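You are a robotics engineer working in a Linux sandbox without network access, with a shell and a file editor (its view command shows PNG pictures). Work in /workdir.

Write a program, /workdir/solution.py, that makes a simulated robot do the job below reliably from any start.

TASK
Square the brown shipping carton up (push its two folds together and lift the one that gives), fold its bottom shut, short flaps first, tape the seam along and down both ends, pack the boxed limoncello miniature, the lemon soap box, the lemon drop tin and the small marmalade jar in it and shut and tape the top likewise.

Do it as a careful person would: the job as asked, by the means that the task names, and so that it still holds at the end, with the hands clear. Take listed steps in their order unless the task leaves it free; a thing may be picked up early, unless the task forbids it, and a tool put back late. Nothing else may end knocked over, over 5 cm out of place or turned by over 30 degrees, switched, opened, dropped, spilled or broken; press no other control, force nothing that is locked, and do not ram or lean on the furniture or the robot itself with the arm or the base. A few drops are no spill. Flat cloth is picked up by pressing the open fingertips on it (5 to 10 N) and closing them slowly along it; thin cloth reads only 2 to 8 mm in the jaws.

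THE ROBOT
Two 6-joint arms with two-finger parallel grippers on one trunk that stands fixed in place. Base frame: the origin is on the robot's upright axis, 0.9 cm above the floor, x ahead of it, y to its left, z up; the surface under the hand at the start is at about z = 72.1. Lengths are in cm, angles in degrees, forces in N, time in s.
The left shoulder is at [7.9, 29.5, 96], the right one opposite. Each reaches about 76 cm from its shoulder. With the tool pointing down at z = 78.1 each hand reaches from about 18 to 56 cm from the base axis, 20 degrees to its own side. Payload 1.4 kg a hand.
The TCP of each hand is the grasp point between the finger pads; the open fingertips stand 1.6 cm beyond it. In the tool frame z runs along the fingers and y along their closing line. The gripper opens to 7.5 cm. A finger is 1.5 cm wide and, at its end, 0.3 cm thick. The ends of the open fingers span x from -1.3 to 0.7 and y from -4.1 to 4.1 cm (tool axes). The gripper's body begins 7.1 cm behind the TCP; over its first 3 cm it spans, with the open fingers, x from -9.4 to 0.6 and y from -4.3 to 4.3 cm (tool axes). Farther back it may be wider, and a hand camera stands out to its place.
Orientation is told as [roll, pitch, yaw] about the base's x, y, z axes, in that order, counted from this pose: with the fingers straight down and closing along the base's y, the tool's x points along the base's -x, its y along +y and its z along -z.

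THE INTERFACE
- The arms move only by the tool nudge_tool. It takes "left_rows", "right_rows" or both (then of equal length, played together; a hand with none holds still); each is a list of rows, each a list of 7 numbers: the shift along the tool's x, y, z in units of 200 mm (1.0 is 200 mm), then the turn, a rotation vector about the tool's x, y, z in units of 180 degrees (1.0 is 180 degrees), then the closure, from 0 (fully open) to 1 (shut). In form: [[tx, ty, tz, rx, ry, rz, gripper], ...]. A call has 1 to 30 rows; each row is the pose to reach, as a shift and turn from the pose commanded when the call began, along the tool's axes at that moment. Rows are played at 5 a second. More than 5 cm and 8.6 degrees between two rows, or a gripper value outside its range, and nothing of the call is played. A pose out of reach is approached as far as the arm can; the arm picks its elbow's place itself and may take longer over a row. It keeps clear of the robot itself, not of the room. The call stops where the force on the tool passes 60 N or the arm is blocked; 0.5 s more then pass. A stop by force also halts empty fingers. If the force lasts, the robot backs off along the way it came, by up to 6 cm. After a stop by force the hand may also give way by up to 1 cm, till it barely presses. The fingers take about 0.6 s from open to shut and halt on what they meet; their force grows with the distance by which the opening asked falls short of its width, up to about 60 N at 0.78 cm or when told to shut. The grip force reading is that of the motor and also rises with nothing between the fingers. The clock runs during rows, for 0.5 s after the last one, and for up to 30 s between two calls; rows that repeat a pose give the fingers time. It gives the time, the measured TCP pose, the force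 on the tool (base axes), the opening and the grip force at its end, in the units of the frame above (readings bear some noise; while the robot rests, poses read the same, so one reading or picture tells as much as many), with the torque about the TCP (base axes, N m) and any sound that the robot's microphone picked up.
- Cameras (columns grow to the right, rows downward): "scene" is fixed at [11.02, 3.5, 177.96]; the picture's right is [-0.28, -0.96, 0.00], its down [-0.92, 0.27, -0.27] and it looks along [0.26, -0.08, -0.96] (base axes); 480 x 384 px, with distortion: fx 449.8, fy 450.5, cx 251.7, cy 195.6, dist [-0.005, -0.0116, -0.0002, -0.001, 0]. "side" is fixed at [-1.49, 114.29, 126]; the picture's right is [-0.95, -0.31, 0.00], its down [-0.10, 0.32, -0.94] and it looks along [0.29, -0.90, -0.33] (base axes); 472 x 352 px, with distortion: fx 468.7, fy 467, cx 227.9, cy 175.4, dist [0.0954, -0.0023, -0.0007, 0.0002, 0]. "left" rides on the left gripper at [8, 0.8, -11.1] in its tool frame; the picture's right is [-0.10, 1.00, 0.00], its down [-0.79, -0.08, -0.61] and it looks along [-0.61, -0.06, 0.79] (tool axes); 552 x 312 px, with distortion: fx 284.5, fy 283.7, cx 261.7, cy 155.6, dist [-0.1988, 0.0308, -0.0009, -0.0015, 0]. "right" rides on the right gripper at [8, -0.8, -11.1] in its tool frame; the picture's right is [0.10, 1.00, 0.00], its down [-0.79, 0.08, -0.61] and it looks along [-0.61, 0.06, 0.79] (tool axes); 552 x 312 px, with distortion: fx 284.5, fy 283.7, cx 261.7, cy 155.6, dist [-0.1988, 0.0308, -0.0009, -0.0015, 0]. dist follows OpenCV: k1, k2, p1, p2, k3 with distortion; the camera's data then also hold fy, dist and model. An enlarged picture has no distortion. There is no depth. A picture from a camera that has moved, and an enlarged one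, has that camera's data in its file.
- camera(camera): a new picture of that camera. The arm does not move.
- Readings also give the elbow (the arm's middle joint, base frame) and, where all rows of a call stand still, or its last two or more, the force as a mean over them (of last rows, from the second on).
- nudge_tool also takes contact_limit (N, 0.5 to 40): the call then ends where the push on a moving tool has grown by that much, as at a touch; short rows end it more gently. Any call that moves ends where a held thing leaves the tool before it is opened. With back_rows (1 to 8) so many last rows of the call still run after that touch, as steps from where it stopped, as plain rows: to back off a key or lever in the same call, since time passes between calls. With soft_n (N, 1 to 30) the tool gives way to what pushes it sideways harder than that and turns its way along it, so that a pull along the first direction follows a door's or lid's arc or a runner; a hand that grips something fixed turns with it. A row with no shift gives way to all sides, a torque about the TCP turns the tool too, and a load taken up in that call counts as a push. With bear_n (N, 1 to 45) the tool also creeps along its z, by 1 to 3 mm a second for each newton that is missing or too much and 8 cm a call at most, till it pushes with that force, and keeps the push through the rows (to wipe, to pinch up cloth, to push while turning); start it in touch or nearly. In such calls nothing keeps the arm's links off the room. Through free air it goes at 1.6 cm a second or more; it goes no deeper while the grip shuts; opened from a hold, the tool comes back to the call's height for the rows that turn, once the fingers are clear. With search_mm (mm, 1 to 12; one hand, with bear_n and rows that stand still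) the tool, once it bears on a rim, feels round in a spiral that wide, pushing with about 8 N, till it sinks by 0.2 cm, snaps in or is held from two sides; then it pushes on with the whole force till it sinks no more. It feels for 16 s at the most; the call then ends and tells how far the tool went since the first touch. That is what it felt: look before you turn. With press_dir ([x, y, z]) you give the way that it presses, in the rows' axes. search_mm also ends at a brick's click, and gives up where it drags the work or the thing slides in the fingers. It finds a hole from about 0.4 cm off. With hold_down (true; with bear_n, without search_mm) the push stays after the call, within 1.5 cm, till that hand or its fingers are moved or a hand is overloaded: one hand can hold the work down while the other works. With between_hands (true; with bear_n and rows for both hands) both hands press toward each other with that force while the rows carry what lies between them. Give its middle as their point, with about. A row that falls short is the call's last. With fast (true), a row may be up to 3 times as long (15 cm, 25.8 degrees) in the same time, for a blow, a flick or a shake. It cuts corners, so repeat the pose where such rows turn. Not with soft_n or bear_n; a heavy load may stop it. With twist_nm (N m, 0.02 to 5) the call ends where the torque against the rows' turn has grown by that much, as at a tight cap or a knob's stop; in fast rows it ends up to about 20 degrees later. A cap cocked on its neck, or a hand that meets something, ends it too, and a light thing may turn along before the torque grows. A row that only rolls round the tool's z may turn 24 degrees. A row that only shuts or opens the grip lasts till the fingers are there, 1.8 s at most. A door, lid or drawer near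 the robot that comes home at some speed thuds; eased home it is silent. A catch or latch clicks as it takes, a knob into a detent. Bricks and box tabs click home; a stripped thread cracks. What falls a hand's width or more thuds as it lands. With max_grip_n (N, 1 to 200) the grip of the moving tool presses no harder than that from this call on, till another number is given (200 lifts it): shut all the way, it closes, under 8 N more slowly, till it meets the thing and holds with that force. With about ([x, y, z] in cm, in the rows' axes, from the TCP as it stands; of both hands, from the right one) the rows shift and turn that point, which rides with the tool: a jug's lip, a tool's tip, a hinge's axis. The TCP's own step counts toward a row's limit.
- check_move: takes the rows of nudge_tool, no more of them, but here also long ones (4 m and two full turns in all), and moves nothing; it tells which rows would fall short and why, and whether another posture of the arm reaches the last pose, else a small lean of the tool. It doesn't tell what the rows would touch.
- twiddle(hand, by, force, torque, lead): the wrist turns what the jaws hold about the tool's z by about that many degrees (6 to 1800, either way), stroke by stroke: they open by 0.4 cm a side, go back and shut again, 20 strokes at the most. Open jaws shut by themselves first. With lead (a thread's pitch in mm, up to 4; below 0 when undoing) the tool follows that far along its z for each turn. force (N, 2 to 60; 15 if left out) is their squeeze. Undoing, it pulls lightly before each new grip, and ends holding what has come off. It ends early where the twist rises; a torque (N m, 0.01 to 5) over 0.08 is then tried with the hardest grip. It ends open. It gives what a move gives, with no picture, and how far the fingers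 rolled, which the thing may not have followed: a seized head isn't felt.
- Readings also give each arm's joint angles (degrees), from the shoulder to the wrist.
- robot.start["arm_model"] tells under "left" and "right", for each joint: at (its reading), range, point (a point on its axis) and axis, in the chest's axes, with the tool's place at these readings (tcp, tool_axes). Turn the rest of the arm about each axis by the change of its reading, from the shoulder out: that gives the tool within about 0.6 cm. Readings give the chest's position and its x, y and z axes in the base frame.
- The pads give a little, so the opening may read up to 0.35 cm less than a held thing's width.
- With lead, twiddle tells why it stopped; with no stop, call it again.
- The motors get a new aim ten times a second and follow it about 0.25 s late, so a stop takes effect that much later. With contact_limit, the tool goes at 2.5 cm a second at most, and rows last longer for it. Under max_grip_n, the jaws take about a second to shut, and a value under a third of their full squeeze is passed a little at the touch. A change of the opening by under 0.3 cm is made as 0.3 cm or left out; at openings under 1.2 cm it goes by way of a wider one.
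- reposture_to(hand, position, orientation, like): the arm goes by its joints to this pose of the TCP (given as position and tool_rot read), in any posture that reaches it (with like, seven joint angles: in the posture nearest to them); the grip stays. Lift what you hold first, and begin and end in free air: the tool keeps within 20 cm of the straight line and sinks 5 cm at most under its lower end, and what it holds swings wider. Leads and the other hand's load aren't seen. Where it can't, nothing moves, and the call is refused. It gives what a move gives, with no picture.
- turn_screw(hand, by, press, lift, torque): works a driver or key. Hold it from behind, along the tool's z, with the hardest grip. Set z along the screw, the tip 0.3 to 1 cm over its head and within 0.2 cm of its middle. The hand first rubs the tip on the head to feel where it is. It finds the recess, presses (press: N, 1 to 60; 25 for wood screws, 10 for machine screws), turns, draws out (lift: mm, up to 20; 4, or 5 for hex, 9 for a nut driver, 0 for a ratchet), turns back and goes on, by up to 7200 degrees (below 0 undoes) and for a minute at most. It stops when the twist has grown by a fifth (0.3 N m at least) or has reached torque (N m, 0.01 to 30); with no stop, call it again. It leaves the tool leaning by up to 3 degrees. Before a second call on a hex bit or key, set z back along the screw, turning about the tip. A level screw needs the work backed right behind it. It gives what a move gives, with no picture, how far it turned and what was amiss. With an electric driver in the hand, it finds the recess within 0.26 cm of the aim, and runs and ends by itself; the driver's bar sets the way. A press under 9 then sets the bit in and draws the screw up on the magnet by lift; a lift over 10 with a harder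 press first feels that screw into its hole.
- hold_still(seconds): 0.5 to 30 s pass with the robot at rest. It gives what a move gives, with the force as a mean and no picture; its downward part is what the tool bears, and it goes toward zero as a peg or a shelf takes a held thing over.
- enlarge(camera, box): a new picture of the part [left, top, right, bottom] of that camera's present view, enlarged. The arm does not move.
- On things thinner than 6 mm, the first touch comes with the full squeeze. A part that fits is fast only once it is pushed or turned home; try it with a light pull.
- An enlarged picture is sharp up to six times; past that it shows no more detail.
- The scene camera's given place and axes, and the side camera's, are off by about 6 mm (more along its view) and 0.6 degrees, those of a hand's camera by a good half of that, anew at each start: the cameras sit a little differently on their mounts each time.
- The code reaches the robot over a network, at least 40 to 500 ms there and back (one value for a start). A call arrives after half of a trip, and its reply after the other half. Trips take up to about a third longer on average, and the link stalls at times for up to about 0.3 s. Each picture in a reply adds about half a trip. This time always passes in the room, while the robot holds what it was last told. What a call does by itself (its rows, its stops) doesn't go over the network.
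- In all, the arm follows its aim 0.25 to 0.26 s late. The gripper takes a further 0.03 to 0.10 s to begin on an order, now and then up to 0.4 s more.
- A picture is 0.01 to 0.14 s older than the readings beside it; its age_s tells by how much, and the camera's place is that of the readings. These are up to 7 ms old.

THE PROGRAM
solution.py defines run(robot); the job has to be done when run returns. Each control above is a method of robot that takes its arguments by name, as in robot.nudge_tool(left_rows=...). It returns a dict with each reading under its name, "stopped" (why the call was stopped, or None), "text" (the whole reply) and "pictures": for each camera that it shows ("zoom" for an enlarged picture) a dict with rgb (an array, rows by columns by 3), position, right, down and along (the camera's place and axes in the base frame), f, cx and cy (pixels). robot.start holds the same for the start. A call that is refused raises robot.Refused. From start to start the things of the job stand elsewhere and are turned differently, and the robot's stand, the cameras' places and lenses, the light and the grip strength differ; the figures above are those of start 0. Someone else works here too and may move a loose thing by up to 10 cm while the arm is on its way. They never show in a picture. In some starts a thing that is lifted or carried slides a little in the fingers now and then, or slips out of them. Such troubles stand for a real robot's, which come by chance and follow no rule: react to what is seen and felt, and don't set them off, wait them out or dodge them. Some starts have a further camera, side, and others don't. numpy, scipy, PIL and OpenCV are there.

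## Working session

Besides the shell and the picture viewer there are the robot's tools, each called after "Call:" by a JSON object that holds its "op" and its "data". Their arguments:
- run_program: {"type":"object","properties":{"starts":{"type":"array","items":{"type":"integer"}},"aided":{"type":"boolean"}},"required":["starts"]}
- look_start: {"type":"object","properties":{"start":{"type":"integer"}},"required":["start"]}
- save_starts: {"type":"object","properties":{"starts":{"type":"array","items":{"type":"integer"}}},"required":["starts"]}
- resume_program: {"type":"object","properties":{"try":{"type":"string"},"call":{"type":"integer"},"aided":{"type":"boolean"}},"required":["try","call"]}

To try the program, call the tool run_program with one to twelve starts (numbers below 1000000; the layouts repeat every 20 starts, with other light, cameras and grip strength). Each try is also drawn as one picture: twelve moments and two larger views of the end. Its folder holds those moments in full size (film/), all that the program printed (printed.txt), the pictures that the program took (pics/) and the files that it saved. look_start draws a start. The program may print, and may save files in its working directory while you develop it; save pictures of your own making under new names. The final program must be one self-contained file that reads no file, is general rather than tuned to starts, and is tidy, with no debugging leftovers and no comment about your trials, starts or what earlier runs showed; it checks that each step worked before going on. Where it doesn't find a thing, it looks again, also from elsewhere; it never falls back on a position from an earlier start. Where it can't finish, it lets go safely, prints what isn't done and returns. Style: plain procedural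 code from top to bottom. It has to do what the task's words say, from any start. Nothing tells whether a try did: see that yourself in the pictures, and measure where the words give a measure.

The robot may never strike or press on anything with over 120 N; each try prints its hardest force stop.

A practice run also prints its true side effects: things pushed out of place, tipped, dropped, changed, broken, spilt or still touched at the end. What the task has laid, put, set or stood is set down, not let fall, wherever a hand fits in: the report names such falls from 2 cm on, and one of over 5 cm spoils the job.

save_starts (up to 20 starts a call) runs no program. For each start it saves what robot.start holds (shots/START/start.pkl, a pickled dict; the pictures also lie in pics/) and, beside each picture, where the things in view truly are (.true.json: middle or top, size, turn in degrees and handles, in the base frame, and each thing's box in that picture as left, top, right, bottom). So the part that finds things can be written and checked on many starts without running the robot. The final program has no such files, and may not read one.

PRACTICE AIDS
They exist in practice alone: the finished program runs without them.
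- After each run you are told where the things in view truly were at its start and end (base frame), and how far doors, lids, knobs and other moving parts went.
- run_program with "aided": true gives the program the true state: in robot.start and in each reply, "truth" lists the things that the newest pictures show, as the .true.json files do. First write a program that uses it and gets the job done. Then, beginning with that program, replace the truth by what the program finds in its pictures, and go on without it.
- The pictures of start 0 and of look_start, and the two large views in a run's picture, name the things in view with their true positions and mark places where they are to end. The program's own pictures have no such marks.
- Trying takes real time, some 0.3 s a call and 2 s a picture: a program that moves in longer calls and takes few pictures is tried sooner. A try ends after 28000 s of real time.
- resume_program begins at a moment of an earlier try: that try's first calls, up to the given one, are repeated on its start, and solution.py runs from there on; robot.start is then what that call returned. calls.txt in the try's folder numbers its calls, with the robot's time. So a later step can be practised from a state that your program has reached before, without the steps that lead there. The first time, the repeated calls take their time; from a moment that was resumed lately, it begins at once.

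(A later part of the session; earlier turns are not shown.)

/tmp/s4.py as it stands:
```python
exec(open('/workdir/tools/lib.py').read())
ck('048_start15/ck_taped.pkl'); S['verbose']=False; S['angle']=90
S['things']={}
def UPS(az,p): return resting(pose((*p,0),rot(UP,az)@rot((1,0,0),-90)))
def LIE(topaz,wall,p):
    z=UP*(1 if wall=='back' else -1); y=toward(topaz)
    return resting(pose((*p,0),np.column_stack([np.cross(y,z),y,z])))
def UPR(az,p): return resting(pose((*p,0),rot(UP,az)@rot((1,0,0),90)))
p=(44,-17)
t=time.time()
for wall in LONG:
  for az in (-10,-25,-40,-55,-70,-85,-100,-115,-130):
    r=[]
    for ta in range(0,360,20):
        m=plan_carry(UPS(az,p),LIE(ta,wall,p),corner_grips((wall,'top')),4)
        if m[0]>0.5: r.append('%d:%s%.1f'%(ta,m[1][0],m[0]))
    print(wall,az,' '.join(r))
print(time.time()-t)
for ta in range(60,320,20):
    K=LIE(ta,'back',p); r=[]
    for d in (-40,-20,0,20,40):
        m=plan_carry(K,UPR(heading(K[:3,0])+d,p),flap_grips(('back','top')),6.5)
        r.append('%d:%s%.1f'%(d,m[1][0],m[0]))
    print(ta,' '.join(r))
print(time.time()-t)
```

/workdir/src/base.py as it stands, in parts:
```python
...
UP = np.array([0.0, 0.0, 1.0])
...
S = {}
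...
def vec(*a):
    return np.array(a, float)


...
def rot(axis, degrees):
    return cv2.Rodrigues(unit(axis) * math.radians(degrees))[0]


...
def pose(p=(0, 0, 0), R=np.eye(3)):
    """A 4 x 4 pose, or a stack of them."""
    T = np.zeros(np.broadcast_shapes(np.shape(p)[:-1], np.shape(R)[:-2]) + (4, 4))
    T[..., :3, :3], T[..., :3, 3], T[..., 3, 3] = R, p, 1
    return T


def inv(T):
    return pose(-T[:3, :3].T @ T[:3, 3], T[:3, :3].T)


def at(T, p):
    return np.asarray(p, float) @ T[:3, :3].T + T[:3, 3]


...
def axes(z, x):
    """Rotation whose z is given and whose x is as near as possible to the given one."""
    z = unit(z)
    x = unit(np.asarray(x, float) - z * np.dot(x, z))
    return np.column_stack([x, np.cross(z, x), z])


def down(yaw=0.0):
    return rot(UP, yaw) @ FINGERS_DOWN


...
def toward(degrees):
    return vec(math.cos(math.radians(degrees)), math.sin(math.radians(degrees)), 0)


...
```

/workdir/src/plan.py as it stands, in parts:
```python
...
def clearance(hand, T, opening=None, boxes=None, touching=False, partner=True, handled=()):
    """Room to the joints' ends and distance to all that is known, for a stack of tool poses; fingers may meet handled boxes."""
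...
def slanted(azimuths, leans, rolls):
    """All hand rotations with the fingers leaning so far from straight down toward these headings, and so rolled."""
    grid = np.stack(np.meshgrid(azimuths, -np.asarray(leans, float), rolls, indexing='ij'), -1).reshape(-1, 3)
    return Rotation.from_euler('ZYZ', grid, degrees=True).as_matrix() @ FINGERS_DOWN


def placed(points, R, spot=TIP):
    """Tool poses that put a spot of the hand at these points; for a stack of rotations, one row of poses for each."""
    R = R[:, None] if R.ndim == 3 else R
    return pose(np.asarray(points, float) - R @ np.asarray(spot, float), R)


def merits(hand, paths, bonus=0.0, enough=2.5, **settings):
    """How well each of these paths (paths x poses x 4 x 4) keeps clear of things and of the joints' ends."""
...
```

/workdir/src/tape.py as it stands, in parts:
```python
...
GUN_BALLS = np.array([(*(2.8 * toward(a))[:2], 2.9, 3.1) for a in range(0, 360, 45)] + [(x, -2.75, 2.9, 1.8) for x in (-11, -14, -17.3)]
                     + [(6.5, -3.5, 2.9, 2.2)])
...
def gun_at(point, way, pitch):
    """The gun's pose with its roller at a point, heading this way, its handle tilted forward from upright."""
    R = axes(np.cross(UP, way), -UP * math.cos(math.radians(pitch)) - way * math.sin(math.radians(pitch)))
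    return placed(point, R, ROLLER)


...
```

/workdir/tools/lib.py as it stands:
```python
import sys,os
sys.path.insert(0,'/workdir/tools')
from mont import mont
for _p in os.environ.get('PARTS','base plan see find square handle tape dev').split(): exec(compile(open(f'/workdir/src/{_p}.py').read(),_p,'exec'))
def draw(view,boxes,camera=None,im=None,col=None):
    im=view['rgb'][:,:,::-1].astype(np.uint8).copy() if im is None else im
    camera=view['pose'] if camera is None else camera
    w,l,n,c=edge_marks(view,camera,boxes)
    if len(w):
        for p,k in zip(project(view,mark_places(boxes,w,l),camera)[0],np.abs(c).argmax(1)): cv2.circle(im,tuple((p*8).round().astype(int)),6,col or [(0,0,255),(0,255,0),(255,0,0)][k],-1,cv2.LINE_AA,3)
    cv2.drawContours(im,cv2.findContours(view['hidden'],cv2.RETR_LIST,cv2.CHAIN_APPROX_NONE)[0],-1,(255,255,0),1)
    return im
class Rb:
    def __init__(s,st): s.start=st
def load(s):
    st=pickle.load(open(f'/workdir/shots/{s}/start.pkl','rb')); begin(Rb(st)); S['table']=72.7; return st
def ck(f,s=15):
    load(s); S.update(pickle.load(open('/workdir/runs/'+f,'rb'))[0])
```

```bash
cd /workdir && sed -n '/^def run/,$p' runs/028_start15/solution.py | tail -n +4 | cut -c1-260; for i in 027 028 029 030; do echo "== $i"; cut -c1-170 runs/${i}_start15/printed.txt | grep -v choose | head -9; done
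```

```text
    T=measured('left'); move(left=[T,shifted(T,1.5*UP-3*C[:3,1]),shifted(T,5*UP-5*C[:3,1])],speed=6)
    K=see_carton()
    goal=pose((44,-17,0),rot(UP,-90)@rot((1,0,0),-90))
    turn_over(goal); K=see_carton(); true_carton('stood'); checkpoint('stood')
== 027
   seen (52.9 -12.1 79.2) az -95 (89.1) share 0.75
[133] down carton (45.7 -18.6 79.9) e az -94 z -0.00 fz -0.00 nz 1.00 ang 87.9  rb=1
   seen (41.8 -17.3 83.9) az -84 (89.0) share 0.06
[136] stood carton (45.2 -18.5 77.8) e az -93 z -0.00 fz -0.00 nz 1.00 ang 46.0  rb=1
CHECKPOINT stood call 137 clock 351.4
== 028
   seen (52.9 -12.1 79.2) az -95 (89.1) share 0.75
 l (-11.4 0.2 0.6)(1 6 1) r (11.6 0.1 0.2)(0 -6 1) [133]  carton (53.1 -12.9 79.9) e az -95 z 0.00 fz 0.00 nz 1.00 ang 89.9  rb=2
 l (-11.5 -0.1 -0.7)(2 7 -3) r (11.5 -0.0 -0.3)(1 -6 -5) [135]  carton (52.8 -12.8 81.4) e az -95 z 0.03 fz -0.02 nz 1.00 ang 87.7  rb=2
 l (-11.6 0.2 -0.8)(3 6 -4) r (11.4 0.2 -0.3)(3 -6 -4) [137]  carton (51.3 -13.5 84.5) e az -94 z 0.04 fz -0.28 nz 0.96 ang 87.6  rb=2
 l (-11.7 0.3 -0.8)(-1 6 -1) r (11.2 0.0 -0.2)(2 -6 -2) [139]  carton (47.7 -14.1 79.9) e az -92 z -0.00 fz 0.00 nz 1.00 ang 91.3  rb=1
 l (-10.8 -0.3 -0.7)(0 5 -2) r (11.2 0.2 -0.4)(-1 -4 -1) [141]  carton (46.5 -13.9 81.7) e az -90 z 0.12 fz -0.07 nz 0.99 ang 69.9  rb=1
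 l (-9.2 -1.9 -0.0)(-5 2 -1) r (9.8 -0.7 -0.3)(-2 1 1) [143]  carton (44.1 -11.0 79.5) e az -77 z -0.00 fz 0.00 nz 1.00 ang 72.8  rb=1
 l (-9.5 -1.6 -0.1)(-2 2 2) r (9.6 -1.0 -0.1)(-3 3 0) [145]  carton (44.1 -11.0 79.5) e az -77 z -0.00 fz 0.00 nz 1.00 ang 72.8  rb=1
 l (-9.7 -1.3 -0.4)(-2 2 1) r (9.7 -0.8 -0.0)(4 -2 -2) [147]  carton (44.1 -11.0 79.5) e az -77 z -0.00 fz 0.00 nz 1.00 ang 72.8  rb=1
== 029
   seen (52.9 -12.1 79.2) az -95 (89.1) share 0.75
 l (-11.0 -0.1 0.6)(1 14 2) r (11.4 0.1 0.2)(0 -14 0) [133]  carton (53.0 -12.9 79.9) e az -95 z 0.00 fz 0.00 nz 1.00 ang 89.9  rb=2
 l (-11.0 -0.4 -0.7)(1 13 -3) r (11.3 -0.2 -0.4)(-0 -13 -2) [134]  carton (52.7 -12.8 81.3) e az -95 z 0.04 fz -0.02 nz 1.00 ang 87.4  rb=2
 l (-11.2 -0.1 -1.1)(2 13 -3) r (11.2 0.1 -0.3)(1 -13 -1) [135]  carton (51.2 -13.4 84.4) e az -93 z 0.05 fz -0.29 nz 0.96 ang 86.3  rb=2
 l (-6.0 -4.4 -0.1)(0 -0 -2) r (7.6 -2.3 -1.0)(0 -0 -1) [136]  carton (56.3 -16.9 84.7) e az -31 z 0.00 fz -1.00 nz -0.00 ang 65.3  
 l (-6.3 -4.3 -0.2)(1 -1 -2) r (7.4 -2.2 -0.5)(-1 1 0) [137]  carton (56.9 -17.2 84.7) e az -29 z -0.00 fz -1.00 nz 0.00 ang 69.1  
 l (-6.6 -4.3 -0.3)(-3 2 -1) r (7.3 -2.2 -0.3)(-5 4 0) [138]  carton (56.9 -17.2 84.7) e az -29 z -0.00 fz -1.00 nz 0.00 ang 69.1  
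 l (-6.9 -3.8 -0.8)(-3 2 -0) r (7.4 -2.0 -0.3)(-4 2 1) [139]  carton (56.9 -17.2 84.7) e az -29 z -0.00 fz -1.00 nz 0.00 ang 69.1  
Traceback (most recent call last):
== 030
   seen (52.9 -12.1 79.2) az -95 (89.1) share 0.75
 l (-11.2 0.0 0.6)(1 10 1) r (11.4 0.1 0.2)(1 -10 0) [133]  carton (53.1 -12.8 79.9) e az -95 z 0.00 fz 0.00 nz 1.00 ang 90.0  rb=2
 l (-11.4 -0.1 -0.3)(-0 12 -1) r (11.3 0.1 -0.3)(0 -9 -3) [134]  carton (51.9 -13.2 82.1) e az -94 z 0.02 fz -0.18 nz 0.98 ang 88.5  rb=2
 l (-11.6 0.0 -0.5)(-0 11 -2) r (11.1 0.1 -0.3)(-1 -9 -1) [135]  carton (50.6 -13.6 83.6) e az -94 z 0.00 fz -0.35 nz 0.94 ang 90.3  rb=2
 l (-11.4 0.1 -0.4)(3 9 -2) r (11.2 0.0 -0.4)(1 -10 -2) [136]  carton (47.9 -13.9 80.2) e az -92 z 0.03 fz -0.00 nz 1.00 ang 83.4  rb=1 ft=1
 l (-9.7 -1.8 0.4)(-5 12 5) r (11.2 0.3 0.0)(0 -10 0) [137]  carton (49.9 -12.4 80.5) e az -81 z 0.11 fz -0.00 nz 0.99 ang 60.8  rb=2 ft=1
 l (-9.6 -1.5 -0.6)(-2 7 -0) r (10.3 -0.4 0.5)(-2 -4 0) [138]  carton (47.7 -11.6 81.4) e az -79 z 0.15 fz -0.10 nz 0.98 ang 49.5  rb=2 ft=2
 l (-9.6 -1.9 -0.9)(-4 7 0) r (10.2 -0.5 0.4)(-4 -2 0) [139]  carton (45.3 -11.6 82.0) e az -76 z 0.09 fz -0.25 nz 0.96 ang 47.2  rb=2 ft=2
 l (-9.4 -2.3 -0.8)(-4 4 -1) r (10.1 -0.4 0.3)(-2 0 -0) [140]  carton (43.1 -11.7 82.4) e az -75 z 0.00 fz -0.40 nz 0.91 ang 48.2  rb=2 ft=2
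```

```bash
cd /workdir && cat > /tmp/s9.py <<'EOF'
exec(open('/tmp/s4.py').read().split("t=time.time()")[0])
from multiprocessing import Pool
tau=float(sys.argv[1]); H=placed((-7.2, -2.75, 0.9), rot((0, 1, 0), -tau) @ down(180)); held=np.column_stack([at(inv(H), GUN_BALLS[:, :3]), GUN_BALLS[:, 3]])
turns=slanted(range(0,360,20),(20,35,50,62),range(0,360,30))
def ev(a):
    (cx,cy),az,h=a
    S['held']['right']=held; S['gap']['right']=2.2
    top=vec(cx,cy,S['table']+h); u=-toward(az); v=np.cross(UP,u)
    box=[(pose(top-UP*h/2,rot(UP,az)),vec(11.35,7.85,h/2))]
    P=lambda L:np.array([gun_at(top+u*s+UP*z,u,p)@H for s,z,p in L])
    first=P(((-15,-4.5,10),(-12,1,14),(-7,1.2,14))); last=P(((-7,1.2,14),(0,1.2,25),(6,1.2,36),(12,1,50),(14.5,-4.5,52),(12.5,-4.5,28)))
    r=[clearance('right',T,boxes=[],partner=False) for T in (first,last)]
    R=np.array([rot(u,b)@rot(v,lean)@axes(-UP,side*u) for side in (1,-1) for lean in range(-55,56,5) for b in (0,)])
    R=np.concatenate([rot(UP,y)@R for y in (-30,0,30)])
    m1=max(merits('left',placed([top+u*s]*3,R),opening=7.5,touching=True,partner=first,boxes=box).max() for s in (3,6))
    m2=max(merits('left',placed([top+u*s-5.5*v]*6,turns),opening=0.1,touching=True,partner=last,boxes=box).max() for s in (-6,0,6))
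    S['held']['right']=None
    return '%3.0f/%3.0f/%4.1f %4.1f %4.1f'%(r[0][0].min(),r[1][0].min(),r[1][1].min(),max(m1,-9),max(m2,-9))
azs=(-25,-35,-45,-55,-65)
spots=((38,-15),(38,-5),(44,-25),(44,-15),(44,-5),(50,-25),(50,-15),(50,-5))
with Pool() as pool:
  for h in (17.9,10.5):
    print(h,azs)
    for c in spots: print(c,' | '.join(pool.map(ev,[(c,az,h) for az in azs])))
EOF
nproc; python3 /tmp/s9.py 20
```

```text
2
17.9 (-25, -35, -45, -55, -65)
(38, -15)  28/ 15/ 2.4  3.0  2.8 |  35/ 26/ 4.7  3.0  2.7 |  43/ 25/ 6.5  3.0  2.7 |  48/ 21/ 8.0  3.0  2.0 |  42/ 17/ 7.0  3.0 -1.6
(38, -5)  41/ 32/ 4.4  3.0  2.8 |  49/ 31/ 5.2  3.0  2.7 |  55/ 26/ 3.1  3.0  0.9 |  48/ 21/ 0.4  3.0 -8.1 |  43/ 16/ 0.9  3.0 -9.0
(44, -25)  21/  5/-0.5  3.0  2.4 |  25/  8/ 1.3  3.0  2.3 |  32/ 17/ 4.4  3.0  2.3 |  39/ 30/ 8.4  3.0  1.8 |  47/ 28/ 9.2  3.0 -8.3
(44, -15)  29/ 12/ 4.3  3.0  2.8 |  36/ 23/ 8.1  3.0  2.7 |  44/ 35/ 8.1  3.0  2.4 |  53/ 30/ 8.4  3.0 -0.2 |  53/ 24/ 9.2  3.0 -9.0
(44, -5)  39/ 30/ 7.8  3.0  2.8 |  48/ 41/ 7.7  3.0  2.7 |  57/ 34/ 3.7  3.0  0.9 |  61/ 27/ 4.6  3.0 -7.9 |  54/ 22/ 4.9  3.0 -9.0
(50, -25)   0/  4/ 1.8  3.0  2.4 |  25/  9/ 7.0  3.0  2.0 |  34/ 19/ 9.3  3.0  0.8 |  41/ 33/11.2  3.0 -5.1 |  50/ 37/12.7  3.0 -9.0
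(50, -15)  20/ 13/ 9.0  3.0  2.4 |  36/ 25/ 9.9  3.0  2.2 |  44/ 39/10.3  3.0  1.4 |  53/ 38/11.2  3.0 -8.1 |  63/ 31/12.7  3.0 -9.0
(50, -5)  24/ 31/ 9.9  3.0  2.7 |  44/ 46/ 9.3  3.0  2.2 |  56/ 42/ 7.8  3.0  0.9 |  66/ 34/ 8.3  3.0 -9.0 |  67/ 27/10.3  3.0 -9.0
10.5 (-25, -35, -45, -55, -65)
(38, -15)  28/  4/-1.3  3.0  2.8 |  35/ 12/ 0.4  3.0  2.7 |  38/ 20/ 0.6  3.0  2.8 |  34/ 21/ 0.6  3.0  2.0 |  29/ 17/ 0.6  3.0  0.3
(38, -5)  41/ 21/-1.3  3.0  2.8 |  45/ 30/ 0.4  3.0  2.7 |  42/ 26/ 0.6  3.0  2.2 |  36/ 21/-1.3  3.0 -4.9 |  30/ 16/-1.4  3.0 -9.0
(44, -25)  21/-11/-1.1  3.0  2.5 |  25/ -6/ 0.7  3.0  2.4 |  32/  8/ 0.9  3.0  2.3 |  39/ 17/ 1.6  3.0  1.9 |  41/ 26/ 3.3  3.0 -5.0
(44, -15)  29/  1/ 0.7  3.0  2.8 |  36/ 16/ 0.7  3.0  2.7 |  44/ 24/ 0.9  3.0  2.4 |  45/ 30/ 1.6  3.0  2.0 |  41/ 24/ 3.3  3.0 -5.4
(44, -5)  39/ 23/ 0.7  3.0  2.8 |  48/ 34/ 0.7  3.0  2.7 |  53/ 34/ 0.9  3.0  1.8 |  50/ 27/ 1.6  3.0 -6.8 |  42/ 22/ 3.3  3.0 -9.0
(50, -25)  18/-13/ 0.1  3.0  2.4 |  27/ -3/ 4.1  3.0  2.0 |  34/ 11/ 5.1  3.0  0.9 |  41/ 25/ 6.4  3.0 -5.0 |  50/ 35/ 8.4  3.0 -9.0
(50, -15)  29/  3/ 3.2  3.0  2.6 |  36/ 18/ 4.1  3.0  2.3 |  44/ 31/ 5.1  3.0  2.2 |  53/ 38/ 6.4  3.0 -4.9 |  54/ 31/ 8.4  3.0 -9.0
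(50, -5)  38/ 25/ 3.2  3.0  2.8 |  47/ 34/ 4.1  3.0  2.5 |  56/ 42/ 5.1  3.0  0.9 |  63/ 34/ 6.4  3.0 -6.8 |  57/ 27/ 8.4  3.0 -9.0
```

```bash
cd /workdir && wc -l src/*.py exp/*.py tools/*.py && cat src/base.py
```

```text
   314 src/base.py
   171 src/dev.py
   131 src/find.py
   214 src/handle.py
   157 src/plan.py
   197 src/see.py
   112 src/square.py
    72 src/tape.py
    22 exp/c1.py
    17 exp/e1.py
    37 exp/e10.py
    16 exp/e11.py
     8 exp/e12.py
    40 exp/e13.py
     8 exp/e14.py
    24 exp/e15.py
    10 exp/e16.py
     9 exp/e17.py
    12 exp/e18.py
    10 exp/e19.py
    12 exp/e2.py
    22 exp/e3.py
     7 exp/e4.py
    15 exp/e5.py
    33 exp/e6.py
    15 exp/e7.py
     5 exp/e8.py
    22 exp/e9.py
    20 exp/g1.py
    20 exp/g2.py
    11 exp/p1.py
    19 exp/t1.py
    24 exp/t2.py
     9 exp/t3.py
    15 exp/t4.py
    10 tools/build.py
    20 tools/cal0.py
    16 tools/cal1.py
    20 tools/cal2.py
    10 tools/cal3.py
     8 tools/cal4.py
    23 tools/dry.py
     5 tools/film.py
     9 tools/last.py
    18 tools/lib.py
    26 tools/maps.py
    17 tools/mont.py
    14 tools/stiff.py
    20 tools/tips.py
  2046 total
import math

import cv2
import numpy as np
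from scipy import ndimage, optimize
from scipy.spatial.transform import Rotation

HANDS = ('left', 'right')
SIDE = {'left': 1.0, 'right': -1.0}
UP = np.array([0.0, 0.0, 1.0])
FINGERS_DOWN = np.diag([-1.0, 1.0, -1.0])
FULL_GAP = 7.5
S = {}


class Failed(Exception):
    """A step could not be done."""


# ---------------------------------------------------------------- poses

def vec(*a):
    return np.array(a, float)


def unit(v):
    v = np.asarray(v, float)
    return v / (np.linalg.norm(v) + 1e-12)


def rot(axis, degrees):
    return cv2.Rodrigues(unit(axis) * math.radians(degrees))[0]


def rotvec(R):
    return np.degrees(Rotation.from_matrix(R).as_rotvec())


def from_rotvec(v):
    return cv2.Rodrigues(np.radians(np.asarray(v, float)))[0]


def pose(p=(0, 0, 0), R=np.eye(3)):
    """A 4 x 4 pose, or a stack of them."""
    T = np.zeros(np.broadcast_shapes(np.shape(p)[:-1], np.shape(R)[:-2]) + (4, 4))
    T[..., :3, :3], T[..., :3, 3], T[..., 3, 3] = R, p, 1
    return T


def inv(T):
    return pose(-T[:3, :3].T @ T[:3, 3], T[:3, :3].T)


def at(T, p):
    return np.asarray(p, float) @ T[:3, :3].T + T[:3, 3]


def shifted(T, d):
    return pose(T[:3, 3] + d, T[:3, :3])


def turned(T, point, axis, degrees):
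    R = rot(axis, degrees)
    return pose(point + R @ (T[:3, 3] - point), R @ T[:3, :3])


def axes(z, x):
    """Rotation whose z is given and whose x is as near as possible to the given one."""
    z = unit(z)
    x = unit(np.asarray(x, float) - z * np.dot(x, z))
    return np.column_stack([x, np.cross(z, x), z])


def down(yaw=0.0):
    return rot(UP, yaw) @ FINGERS_DOWN


def heading(v):
    return math.degrees(math.atan2(v[1], v[0]))


def toward(degrees):
    return vec(math.cos(math.radians(degrees)), math.sin(math.radians(degrees)), 0)


def wrap(a, period=360.0):
    return (a + period / 2) % period - period / 2


def between(A, B, t):
    return pose(A[:3, 3] * (1 - t) + B[:3, 3] * t, A[:3, :3] @ from_rotvec(t * rotvec(A[:3, :3].T @ B[:3, :3])))


def apart(A, B):
    return np.linalg.norm(A[:3, 3] - B[:3, 3]), np.linalg.norm(rotvec(A[:3, :3].T @ B[:3, :3]))


# ---------------------------------------------------------------- the arms

JOINT_RANGE = np.array([[-148, 173], [-88, 118], [2, 175], [-88, 88], [2, 178], [-118, 118]], float)
UPPER_ARM, FOREARM, ELBOW_OFFSET, WRIST_LINK = 26.4, 25.22, 13.76, 7.4
JOINT_STIFFNESS = vec(80, 80, 80, 10, 10, 10)
TIP = vec(0.5, 0, 1.6)
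SAG = vec(0, 2.5, 0.3, 4.5, 3, 0)
WRIST_IN_TOOL = vec(-4.4, 0, -16.63)


def solve_arm(hand, T):
    """Joint angles, the least room to a joint's end (degrees) and points of the arm, for one tool pose or many."""
    side = SIDE[hand]
    foot = vec(6, 30 * side, 96)
    x, y, z = T[..., :3, 0], T[..., :3, 1], T[..., :3, 2]
    wrist = T[..., :3, 3] + T[..., :3, :3] @ WRIST_IN_TOOL
    azimuth = np.arctan2(wrist[..., 1] - foot[1], wrist[..., 0] - foot[0])
    out = np.stack([np.cos(azimuth), np.sin(azimuth), 0 * azimuth], -1)
    across = np.stack([-out[..., 1], out[..., 0], out[..., 2]], -1)

    def way(angle):
        return out * np.sin(angle)[..., None] + UP * np.cos(angle)[..., None]

    lean = np.arcsin(np.clip((z * across).sum(-1), -1, 1))
    pitch = np.arctan2((z * out).sum(-1), z[..., 2]) % (2 * math.pi)
    shoulder = foot + 2 * out
    bend = wrist - WRIST_LINK * way(pitch)
    r, h = ((bend - shoulder) * out).sum(-1), bend[..., 2] - foot[2]
    span = np.hypot(r, h)
    knee = np.arccos(np.clip((span ** 2 - UPPER_ARM ** 2 - FOREARM ** 2) / (2 * UPPER_ARM * FOREARM), -1, 1))
    lift = np.arctan2(r, h) - np.arctan2(FOREARM * np.sin(knee), UPPER_ARM + FOREARM * np.cos(knee))
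    back = way(pitch + math.pi / 2)
    roll = np.arctan2((back * y).sum(-1), (back * x).sum(-1))
    knee = knee + math.radians(ELBOW_OFFSET)
    q = np.degrees(np.stack([-side * azimuth, lift, knee, pitch - lift - knee, math.pi / 2 + side * lean, side * roll], -1))
    ends = JOINT_RANGE + np.abs(S['offsets'][hand])[:, None] * (1, -1)
    room = np.minimum(np.minimum(q - ends[:, 0], ends[:, 1] - q).min(-1), 6 * (UPPER_ARM + FOREARM - span))
    elbow = shoulder + UPPER_ARM * way(lift)
    crook = elbow + 6 * way(lift + knee - math.pi / 2) + 3 * way(lift + knee)
    return q, room, np.stack([shoulder, elbow, crook, bend, bend - 5.5 * back, wrist - 6 * back, wrist], -2)


ARM_CHAIN = np.array([(1 - t) * np.eye(7)[a] + t * np.eye(7)[b] for a, b, ts in (
    (0, 1, (0.4, 0.6, 0.8, 1)), (2, 3, (0, 0.2, 0.4, 0.6, 0.8, 1)), (4, 5, (0.3, 1)), (5, 6, (1,))) for t in ts])
ARM_RADII = vec(3.8, 3.8, 4, 4.8, 4.2, 3.6, 3.4, 3.4, 3.6, 4.2, 3, 3.7, 3.5)
PLATE = (pose((4, 0, 82.2)), vec(12, 42, 3.3))


FINGER = np.array([(0.45, 1.4, 0.2), (0.3, 0, 0.3), (-1, 0, 0.3), (-1.8, -0.9, 0.4), (0.1, -1.8, 0.55), (-2.6, -1.8, 0.55), (-0.1, -2.8, 0.7),
                   (-3.6, -2.8, 0.7), (-0.3, -3.8, 0.9), (-2.3, -3.8, 0.9), (-4.6, -3.8, 0.9), (-6.3, -5, 1), (-0.5, -6, 1.2), (-3, -6, 1.2),
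                   (-5.6, -6, 1.2), (-8.2, -6.2, 1.2)])
PALM = 2 * len(FINGER)


def hand_balls(hand, opening):
    """Balls (tool frame, with radius) that cover the hand: the fingers from their tips on, then from PALM on the rest."""
    balls = [(x, s * (opening / 2 + 0.8 * r), z, r) for x, z, r in FINGER for s in (1, -1)]
    balls += [(x, y, -7.8, 1.2) for x in (-0.5, -4.4, -8.3) for y in (-3.4, 0, 3.4)]
    balls += [(-4.4, 0, -10.5, 3.1), (-4.4, 0, -13.5, 3.1), (-8, 0, -9.8, 1.6)]
    balls += [(x, 0.8 * SIDE[hand], -12.4, r) for x, r in ((1, 0.9), (3.5, 0.9), (6, 0.9), (9, 2.0))]
    return np.array(balls)


def arm_balls(hand, T, opening, held=None):
    """Room to the joints' ends, and middles and radii of balls that cover hand, load and arm."""
    _, room, points = solve_arm(hand, T)
    local = hand_balls(hand, opening)
    if held is not None:
        local = np.vstack([local, held])
    middles = local[:, :3] @ np.swapaxes(T[..., :3, :3], -1, -2) + T[..., None, :3, 3]
    return room, np.concatenate([middles, ARM_CHAIN @ points], -2), np.r_[local[:, 3], ARM_RADII]


def box_distance(points, box):
    d = np.abs((points - box[0][..., None, :3, 3]) @ box[0][..., :3, :3]) - box[1]
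    return np.linalg.norm(np.maximum(d, 0), axis=-1) + np.minimum(d.max(-1), 0)


def tool_pose(hand, q):
    """The tool pose at these joint angles, for one set or many."""
    side = SIDE[hand]
    q = np.radians(q)[..., None]
    out = np.cos(q[..., 0, :]) * vec(1, 0, 0) - side * np.sin(q[..., 0, :]) * vec(0, 1, 0)
    across = np.cross(UP, out)
    upper, fore, link = [out * np.sin(a) + UP * np.cos(a) for a in (
        q[..., 1, :], q[..., 1:3, :].sum(-2) - math.radians(ELBOW_OFFSET), q[..., 1:4, :].sum(-2))]
    wrist = vec(6, 30 * side, 96) + 2 * out + UPPER_ARM * upper + FOREARM * fore + WRIST_LINK * link
    z = link * np.sin(q[..., 4, :]) - side * across * np.cos(q[..., 4, :])
    back = np.cross(across, link)
    x = back * np.cos(q[..., 5, :]) - side * np.cross(z, back) * np.sin(q[..., 5, :])
    R = np.stack([x, np.cross(z, x), z], -1)
    return pose(wrist - R @ WRIST_IN_TOOL, R)


def eased(hand, T, room=6.0):
    """The pose, with the fingers tilted away from the shoulder as far as it takes to reach it."""
    out = unit((T[:3, 3] - vec(6, 30 * SIDE[hand], 0)) * vec(1, 1, 0))
    for tilt in range(0, 91, 2):
        other = turned(T, T[:3, 3], np.cross(out, UP), tilt)
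        if solve_arm(hand, other)[1] >= room:
            return other
    return T


def jacobian(hand, q, point):
    """How far a point of the tool moves (m) for a radian of each joint."""
    T = tool_pose(hand, q[..., None, :] + np.eye(7, 6) * math.degrees(1e-3))
    places = T[..., :3, :3] @ point + T[..., :3, 3]
    return (places[..., :6, :] - places[..., 6:, :]) * 10


def corrected(hand, T, sense=1):
    """The true pose for one that the motors read; with sense -1, the reverse."""
    q = solve_arm(hand, T)[0]
    return tool_pose(hand, q + sense * (S['offsets'][hand] - SAG * jacobian(hand, q, vec(-3, 0, -10))[..., 2]))


def pressing(hand, T, *pushes):
    """The aim under which the soft arm, held at T, exerts these (force, point of the tool) pairs."""
    q, room, _ = solve_arm(hand, T)
    if room < 1:
        raise Failed('the %s hand cannot reach %s %s' % (hand, np.round(T[:3, 3]), np.round(q)))
    torque = sum(jacobian(hand, q, point) @ push for push, point in pushes)
    q = np.clip(q + np.degrees(torque / JOINT_STIFFNESS), *(JOINT_RANGE + (np.abs(S['offsets'][hand]) + 2)[:, None] * (1, -1)).T)
    return tool_pose(hand, q)


def note(reply):
    """Keeps the readings of a reply."""
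    if 'left_position' in reply:
        S['reading'] = reply
    return reply


def read_pose(hand):
    r = S['reading']
    turn = Rotation.from_euler('xyz', r[hand + '_tool_rot'], degrees=True).as_matrix()
    return pose(r[hand + '_position'], turn @ FINGERS_DOWN)


def measured(hand):
    return corrected(hand, read_pose(hand))


def gap(hand):
    return S['reading'][hand + '_finger_gap']


def force(hand):
    return np.array(S['reading'][hand + '_force'], float)


def play(paths, gaps=None, **options):
    """Plays tool poses (base frame, five a second); gives the reason if the robot stopped early."""
    count = max(len(p) for p in paths.values())
    gaps = gaps or {}
    for hand, path in paths.items():
        for T in path:
            room, middles, radii = arm_balls(hand, T, S['gap'][hand])
            if room < 1 or (box_distance(middles, PLATE) - radii).min() < 1.8:
                raise Failed('the %s hand cannot reach %s %s room %.1f plate %.1f' % (hand, np.round(T[:3, 3]), np.round(solve_arm(hand, T)[0]), room, (box_distance(middles, PLATE) - radii).min()))
    for first in range(0, count, 30):
        rows = {}
        for hand, path in paths.items():
            start = inv(S['sent'][hand])
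            wanted = np.broadcast_to(gaps.get(hand, S['gap'][hand]), count)
            rows[hand + '_rows'] = []
            for i in range(first, min(first + 30, count)):
                T = path[min(i, len(path) - 1)]
                S['sent'][hand] = corrected(hand, T, -1)
                step = start @ S['sent'][hand]
                rows[hand + '_rows'].append([float(v) for v in (*step[:3, 3] / 20, *rotvec(step[:3, :3]) / 180,
                                                                np.clip(1 - wanted[i] / FULL_GAP, 0, 1))])
            S['aim'][hand], S['gap'][hand] = T, float(wanted[i])
        reply = note(S['robot'].nudge_tool(**rows, **options))
        if 'out of reach' in reply['text']:
            raise Failed('a hand fell short')
        if reply['stopped']:
            for hand in paths:
                S['aim'][hand], S['sent'][hand] = measured(hand), read_pose(hand)
            return reply['stopped']
    return None


def move(speed=15.0, turn_speed=40.0, gaps=None, wait=0, options=None, **goals):
    """Takes one hand or both together along straight lines through the given poses."""
    goals = {hand: g if isinstance(g, list) else [g] for hand, g in goals.items()}
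    paths = {hand: [] for hand in goals}
    last = {hand: S['aim'][hand] for hand in goals}
    for k in range(max(len(g) for g in goals.values())):
        ends = {hand: g[min(k, len(g) - 1)] for hand, g in goals.items()}
        lengths = [apart(last[hand], ends[hand]) for hand in goals]
        n = max(1, *(math.ceil(max(d * 5 / speed, a * 5 / turn_speed) - 1e-6) for d, a in lengths))
        for hand in goals:
            paths[hand] += [between(last[hand], ends[hand], (i + 1) / n) for i in range(n)]
        last = ends
    for hand in goals:
        paths[hand] += [last[hand]] * wait
    return play(paths, gaps, **(options or {}))


def grip(wait=3, options=None, **gaps):
    return play({hand: [S['aim'][hand]] * wait for hand in gaps}, gaps, **(options or {}))


def begin(robot):
    S.clear()
    S['robot'] = robot
    note(robot.start)
    S['offsets'] = {hand: np.zeros(6) for hand in HANDS}
    S['mounts'] = {camera: np.eye(4) for camera in HANDS + ('scene',)}
    S['sent'] = {hand: read_pose(hand) for hand in HANDS}
    S['aim'] = {hand: measured(hand) for hand in HANDS}
    S['gap'] = {hand: FULL_GAP for hand in HANDS}
    S['held'] = {hand: None for hand in HANDS}
    S['things'] = {}
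```

```bash
cd /workdir && cat src/plan.py
```

```text
# ---------------------------------------------------------------- the carton's shape

LENGTH, WIDTH, HEIGHT, BOARD, FLAP = 22.0, 15.0, 10.1, 0.35, 7.55
WALLS = ('front', 'right', 'back', 'left')
ENDS = {'bottom': -1, 'top': 1}


def panels(K, angle=90.0, folds=None):
    """Boxes (pose, half sizes) of walls and flaps. K is the carton's middle: x along the long walls, y to its top."""
    half = WIDTH / 2 * vec(math.cos(math.radians(angle)), 0, math.sin(math.radians(angle)))
    corners = [vec(x * LENGTH / 2, 0, 0) + s * half for x, s in ((-1, -1), (1, -1), (1, 1), (-1, 1))]
    boxes = {}
    for i, wall in enumerate(WALLS):
        a, b = corners[i], corners[(i + 1) % 4]
        span, height = np.linalg.norm(b - a) / 2, HEIGHT / 2 - BOARD * (i % 2)
        W = K @ pose((a + b) / 2, axes(np.cross(b - a, (0, 1, 0)), b - a)) @ pose((0, 0, -BOARD / 2))
        boxes[wall] = (W, vec(span, height, BOARD / 2))
        for end, s in ENDS.items():
            hinge = W @ pose((0, s * height, 0), rot((s, 0, 0), (folds or {}).get((wall, end), 0.0)))
            boxes[wall, end] = (hinge @ pose((0, s * FLAP / 2, 0)), vec(span - BOARD, FLAP / 2, BOARD / 2))
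    return boxes


# ---------------------------------------------------------------- keeping clear

def other(hand):
    return HANDS[hand == 'left']


def clearance(hand, T, opening=None, boxes=None, touching=False, partner=True, handled=()):
    """Room to the joints' ends and distance to all that is known, for a stack of tool poses; fingers may meet handled boxes."""
    room, middles, radii = arm_balls(hand, T, S['gap'][hand] if opening is None else opening, S['held'][hand])
    if boxes is None:
        boxes = [box for thing in S['things'].values() for box in thing]
    free = middles[..., 2] - S['table']
    for box in boxes:
        free = np.minimum(free, box_distance(middles, box))
    if touching:
        free[..., :PALM] = (free[..., :PALM] - radii[:PALM]) * np.repeat(8 / (1.8 - FINGER[:, 1]), 2) + radii[:PALM]
        free[..., :2] = 9
    for box in handled:
        free[..., PALM:] = np.minimum(free[..., PALM:], box_distance(middles[..., PALM:, :], box) + 1)
    free = np.minimum(free, box_distance(middles, PLATE) - 1.5)
    for side in (1, -1):
        foot = box_distance(middles[..., :-len(ARM_RADII), :], (pose((6, 30 * side, 92)), vec(6, 6, 8)))
        free[..., :-len(ARM_RADII)] = np.minimum(free[..., :-len(ARM_RADII)], foot - 1.5)
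    if partner is not False:
        mate = other(hand)
        _, theirs, sizes = arm_balls(mate, measured(mate) if partner is True else partner, S['gap'][mate], S['held'][mate])
        square = (middles ** 2).sum(-1)[..., None] + (theirs ** 2).sum(-1)[..., None, :] - 2 * middles @ np.swapaxes(theirs, -1, -2)
        free = np.minimum(free, (np.sqrt(np.maximum(square, 0)) - sizes).min(-1) - 3)
    return room, (free - radii).min(-1)


def joint_line(hand, a, b, step=3.5, turn_step=8.0):
    """Tool poses along a straight line between two sets of joint angles."""
    T = tool_pose(hand, np.linspace(a, b, 13))
    shift = np.linalg.norm(np.diff(T[:, :3, 3], axis=0), axis=1).max()
    turn = np.linalg.norm(rotvec(T[1:, :3, :3] @ np.swapaxes(T[:-1, :3, :3], 1, 2)), axis=1).max()
    return tool_pose(hand, np.linspace(a, b, 2 + int(12 * max(shift / step, turn / turn_step)))[1:])


def route(hand, start, goal, margin=3.0):
    """Tool poses of a clear way between two poses, by up to two stations."""
    ends = np.array([start, goal])
    a, b = solve_arm(hand, ends)[0]
    end_room = clearance(hand, ends)[1] - 0.3

    def clear(p, q):
        T = joint_line(hand, p, q, 2.0, 5.0)
        away = np.linalg.norm(T[:, None, :3, 3] - ends[:, :3, 3], axis=-1)
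        return (clearance(hand, T)[1] >= np.minimum(margin, (end_room + 0.2 * away).min(1))).all()

    def length(*way):
        return sum(np.linalg.norm((p - q) * vec(1, 1, 0.7, 0.4, 0.4, 0.25), axis=-1) for p, q in zip(way, way[1:]))

    way = [a, b]
    if not clear(a, b):
        dice = np.random.default_rng(0)
        stations = a + (b - a) * dice.random((900, 1)) + dice.normal(size=(900, 6)) * dice.uniform(4, 35, (900, 1))
        stations = np.clip(stations, JOINT_RANGE[:, 0] + vec(5, 5, 30, 5, 8, 5), JOINT_RANGE[:, 1] - 8)
        T = tool_pose(hand, stations)
        stations = stations[(clearance(hand, T)[1] > margin) & (np.abs(solve_arm(hand, T)[0] - stations).max(1) < 1)]
        firsts, lasts = [], []
        for q in stations[np.argsort(length(a, stations, b))]:
            first, last = clear(a, q), clear(q, b)
            ways = [[a, q, b]] if first and last else [[a, q, p, b] for p in lasts[:5] if first] + [[a, p, q, b] for p in firsts[:5] if last]
            way = next((w for w in ways if len(w) == 3 or clear(w[1], w[2])), None)
            if way:
                break
            firsts, lasts = firsts + [q] * int(first), lasts + [q] * int(last)
        else:
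            raise Failed('no clear way for the %s hand' % hand)
    return [T for p, q in zip(way, way[1:]) for T in joint_line(hand, p, q)]


def travel(hand, goal, opening=None):
    """Takes a hand through free air to a pose."""
    if solve_arm(hand, goal)[1] < 1:
        raise Failed('the %s hand cannot reach %s %s' % (hand, np.round(goal[:3, 3]), np.round(solve_arm(hand, goal)[0])))
    before = S['gap'][hand]
    S['gap'][hand] = max(before, opening or 0)
    if play({hand: route(hand, S['aim'][hand], goal) + [goal]}, {hand: before if opening is None else opening}):
        raise Failed('the %s hand met something on its way' % hand)


def slanted(azimuths, leans, rolls):
    """All hand rotations with the fingers leaning so far from straight down toward these headings, and so rolled."""
    grid = np.stack(np.meshgrid(azimuths, -np.asarray(leans, float), rolls, indexing='ij'), -1).reshape(-1, 3)
    return Rotation.from_euler('ZYZ', grid, degrees=True).as_matrix() @ FINGERS_DOWN


def placed(points, R, spot=TIP):
    """Tool poses that put a spot of the hand at these points; for a stack of rotations, one row of poses for each."""
    R = R[:, None] if R.ndim == 3 else R
    return pose(np.asarray(points, float) - R @ np.asarray(spot, float), R)


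def merits(hand, paths, bonus=0.0, enough=2.5, **settings):
    """How well each of these paths (paths x poses x 4 x 4) keeps clear of things and of the joints' ends."""
    room = solve_arm(hand, paths)[1].min(1)
    able = room > 3
    free = np.full(len(paths), -99.0)
    if able.any():
        free[able] = clearance(hand, paths[able], **settings)[1].min(1)
    least = np.minimum(free, room / 6)
    return np.minimum(least, enough) + 3 * np.minimum(least - 0.5, 0) + 0.05 * np.minimum(free, 6) + 0.01 * np.minimum(room, 30) + bonus


def choose(hand, paths, bonus=0.0, enough=2.5, **settings):
    """Which of these paths is the best, and its merit."""
    merit = merits(hand, paths, bonus, enough, **settings)
    k = np.argmax(merit)
    dbg_choice(hand, paths[k], settings)
    return k, merit[k]


def hands_apart(left, right, opening):
    """The least distance between the two arms, for stacks of poses."""
    (_, a, radii), (_, b, _) = arm_balls('left', left, opening), arm_balls('right', right, opening)
    square = (a ** 2).sum(-1)[..., None] + (b ** 2).sum(-1)[..., None, :] - 2 * a @ np.swapaxes(b, -1, -2)
    return (np.sqrt(np.maximum(square, 0)) - radii - radii[:, None]).min((-1, -2))


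def choose_pair(paths, bonus, enough=1.5, **settings):
    """The best two paths to be played together, one of each hand's."""
    best = {}
    for hand in HANDS:
        merit = merits(hand, paths[hand], bonus[hand], enough, partner=False, **settings)
        order = np.argsort(-merit)[:max(1, np.sum(merit > merit.max() - 4))]
        order = order[np.unique(np.geomspace(1, len(order), 70).astype(int) - 1)]
        best[hand] = paths[hand][order], merit[order]
    free = np.array([hands_apart(path, best['right'][0], settings['opening']).min(1) for path in best['left'][0]])
    total = best['left'][1][:, None] + best['right'][1] + np.minimum(free, 5) + 3 * np.minimum(free - 3.5, 0)
    pair = {hand: best[hand][0][k] for hand, k in zip(HANDS, np.unravel_index(total.argmax(), total.shape))}
    dbg_choice('left', pair['left'], dict(settings, partner=pair['right'])); dbg_choice('right', pair['right'], dict(settings, partner=False))
    return pair
```

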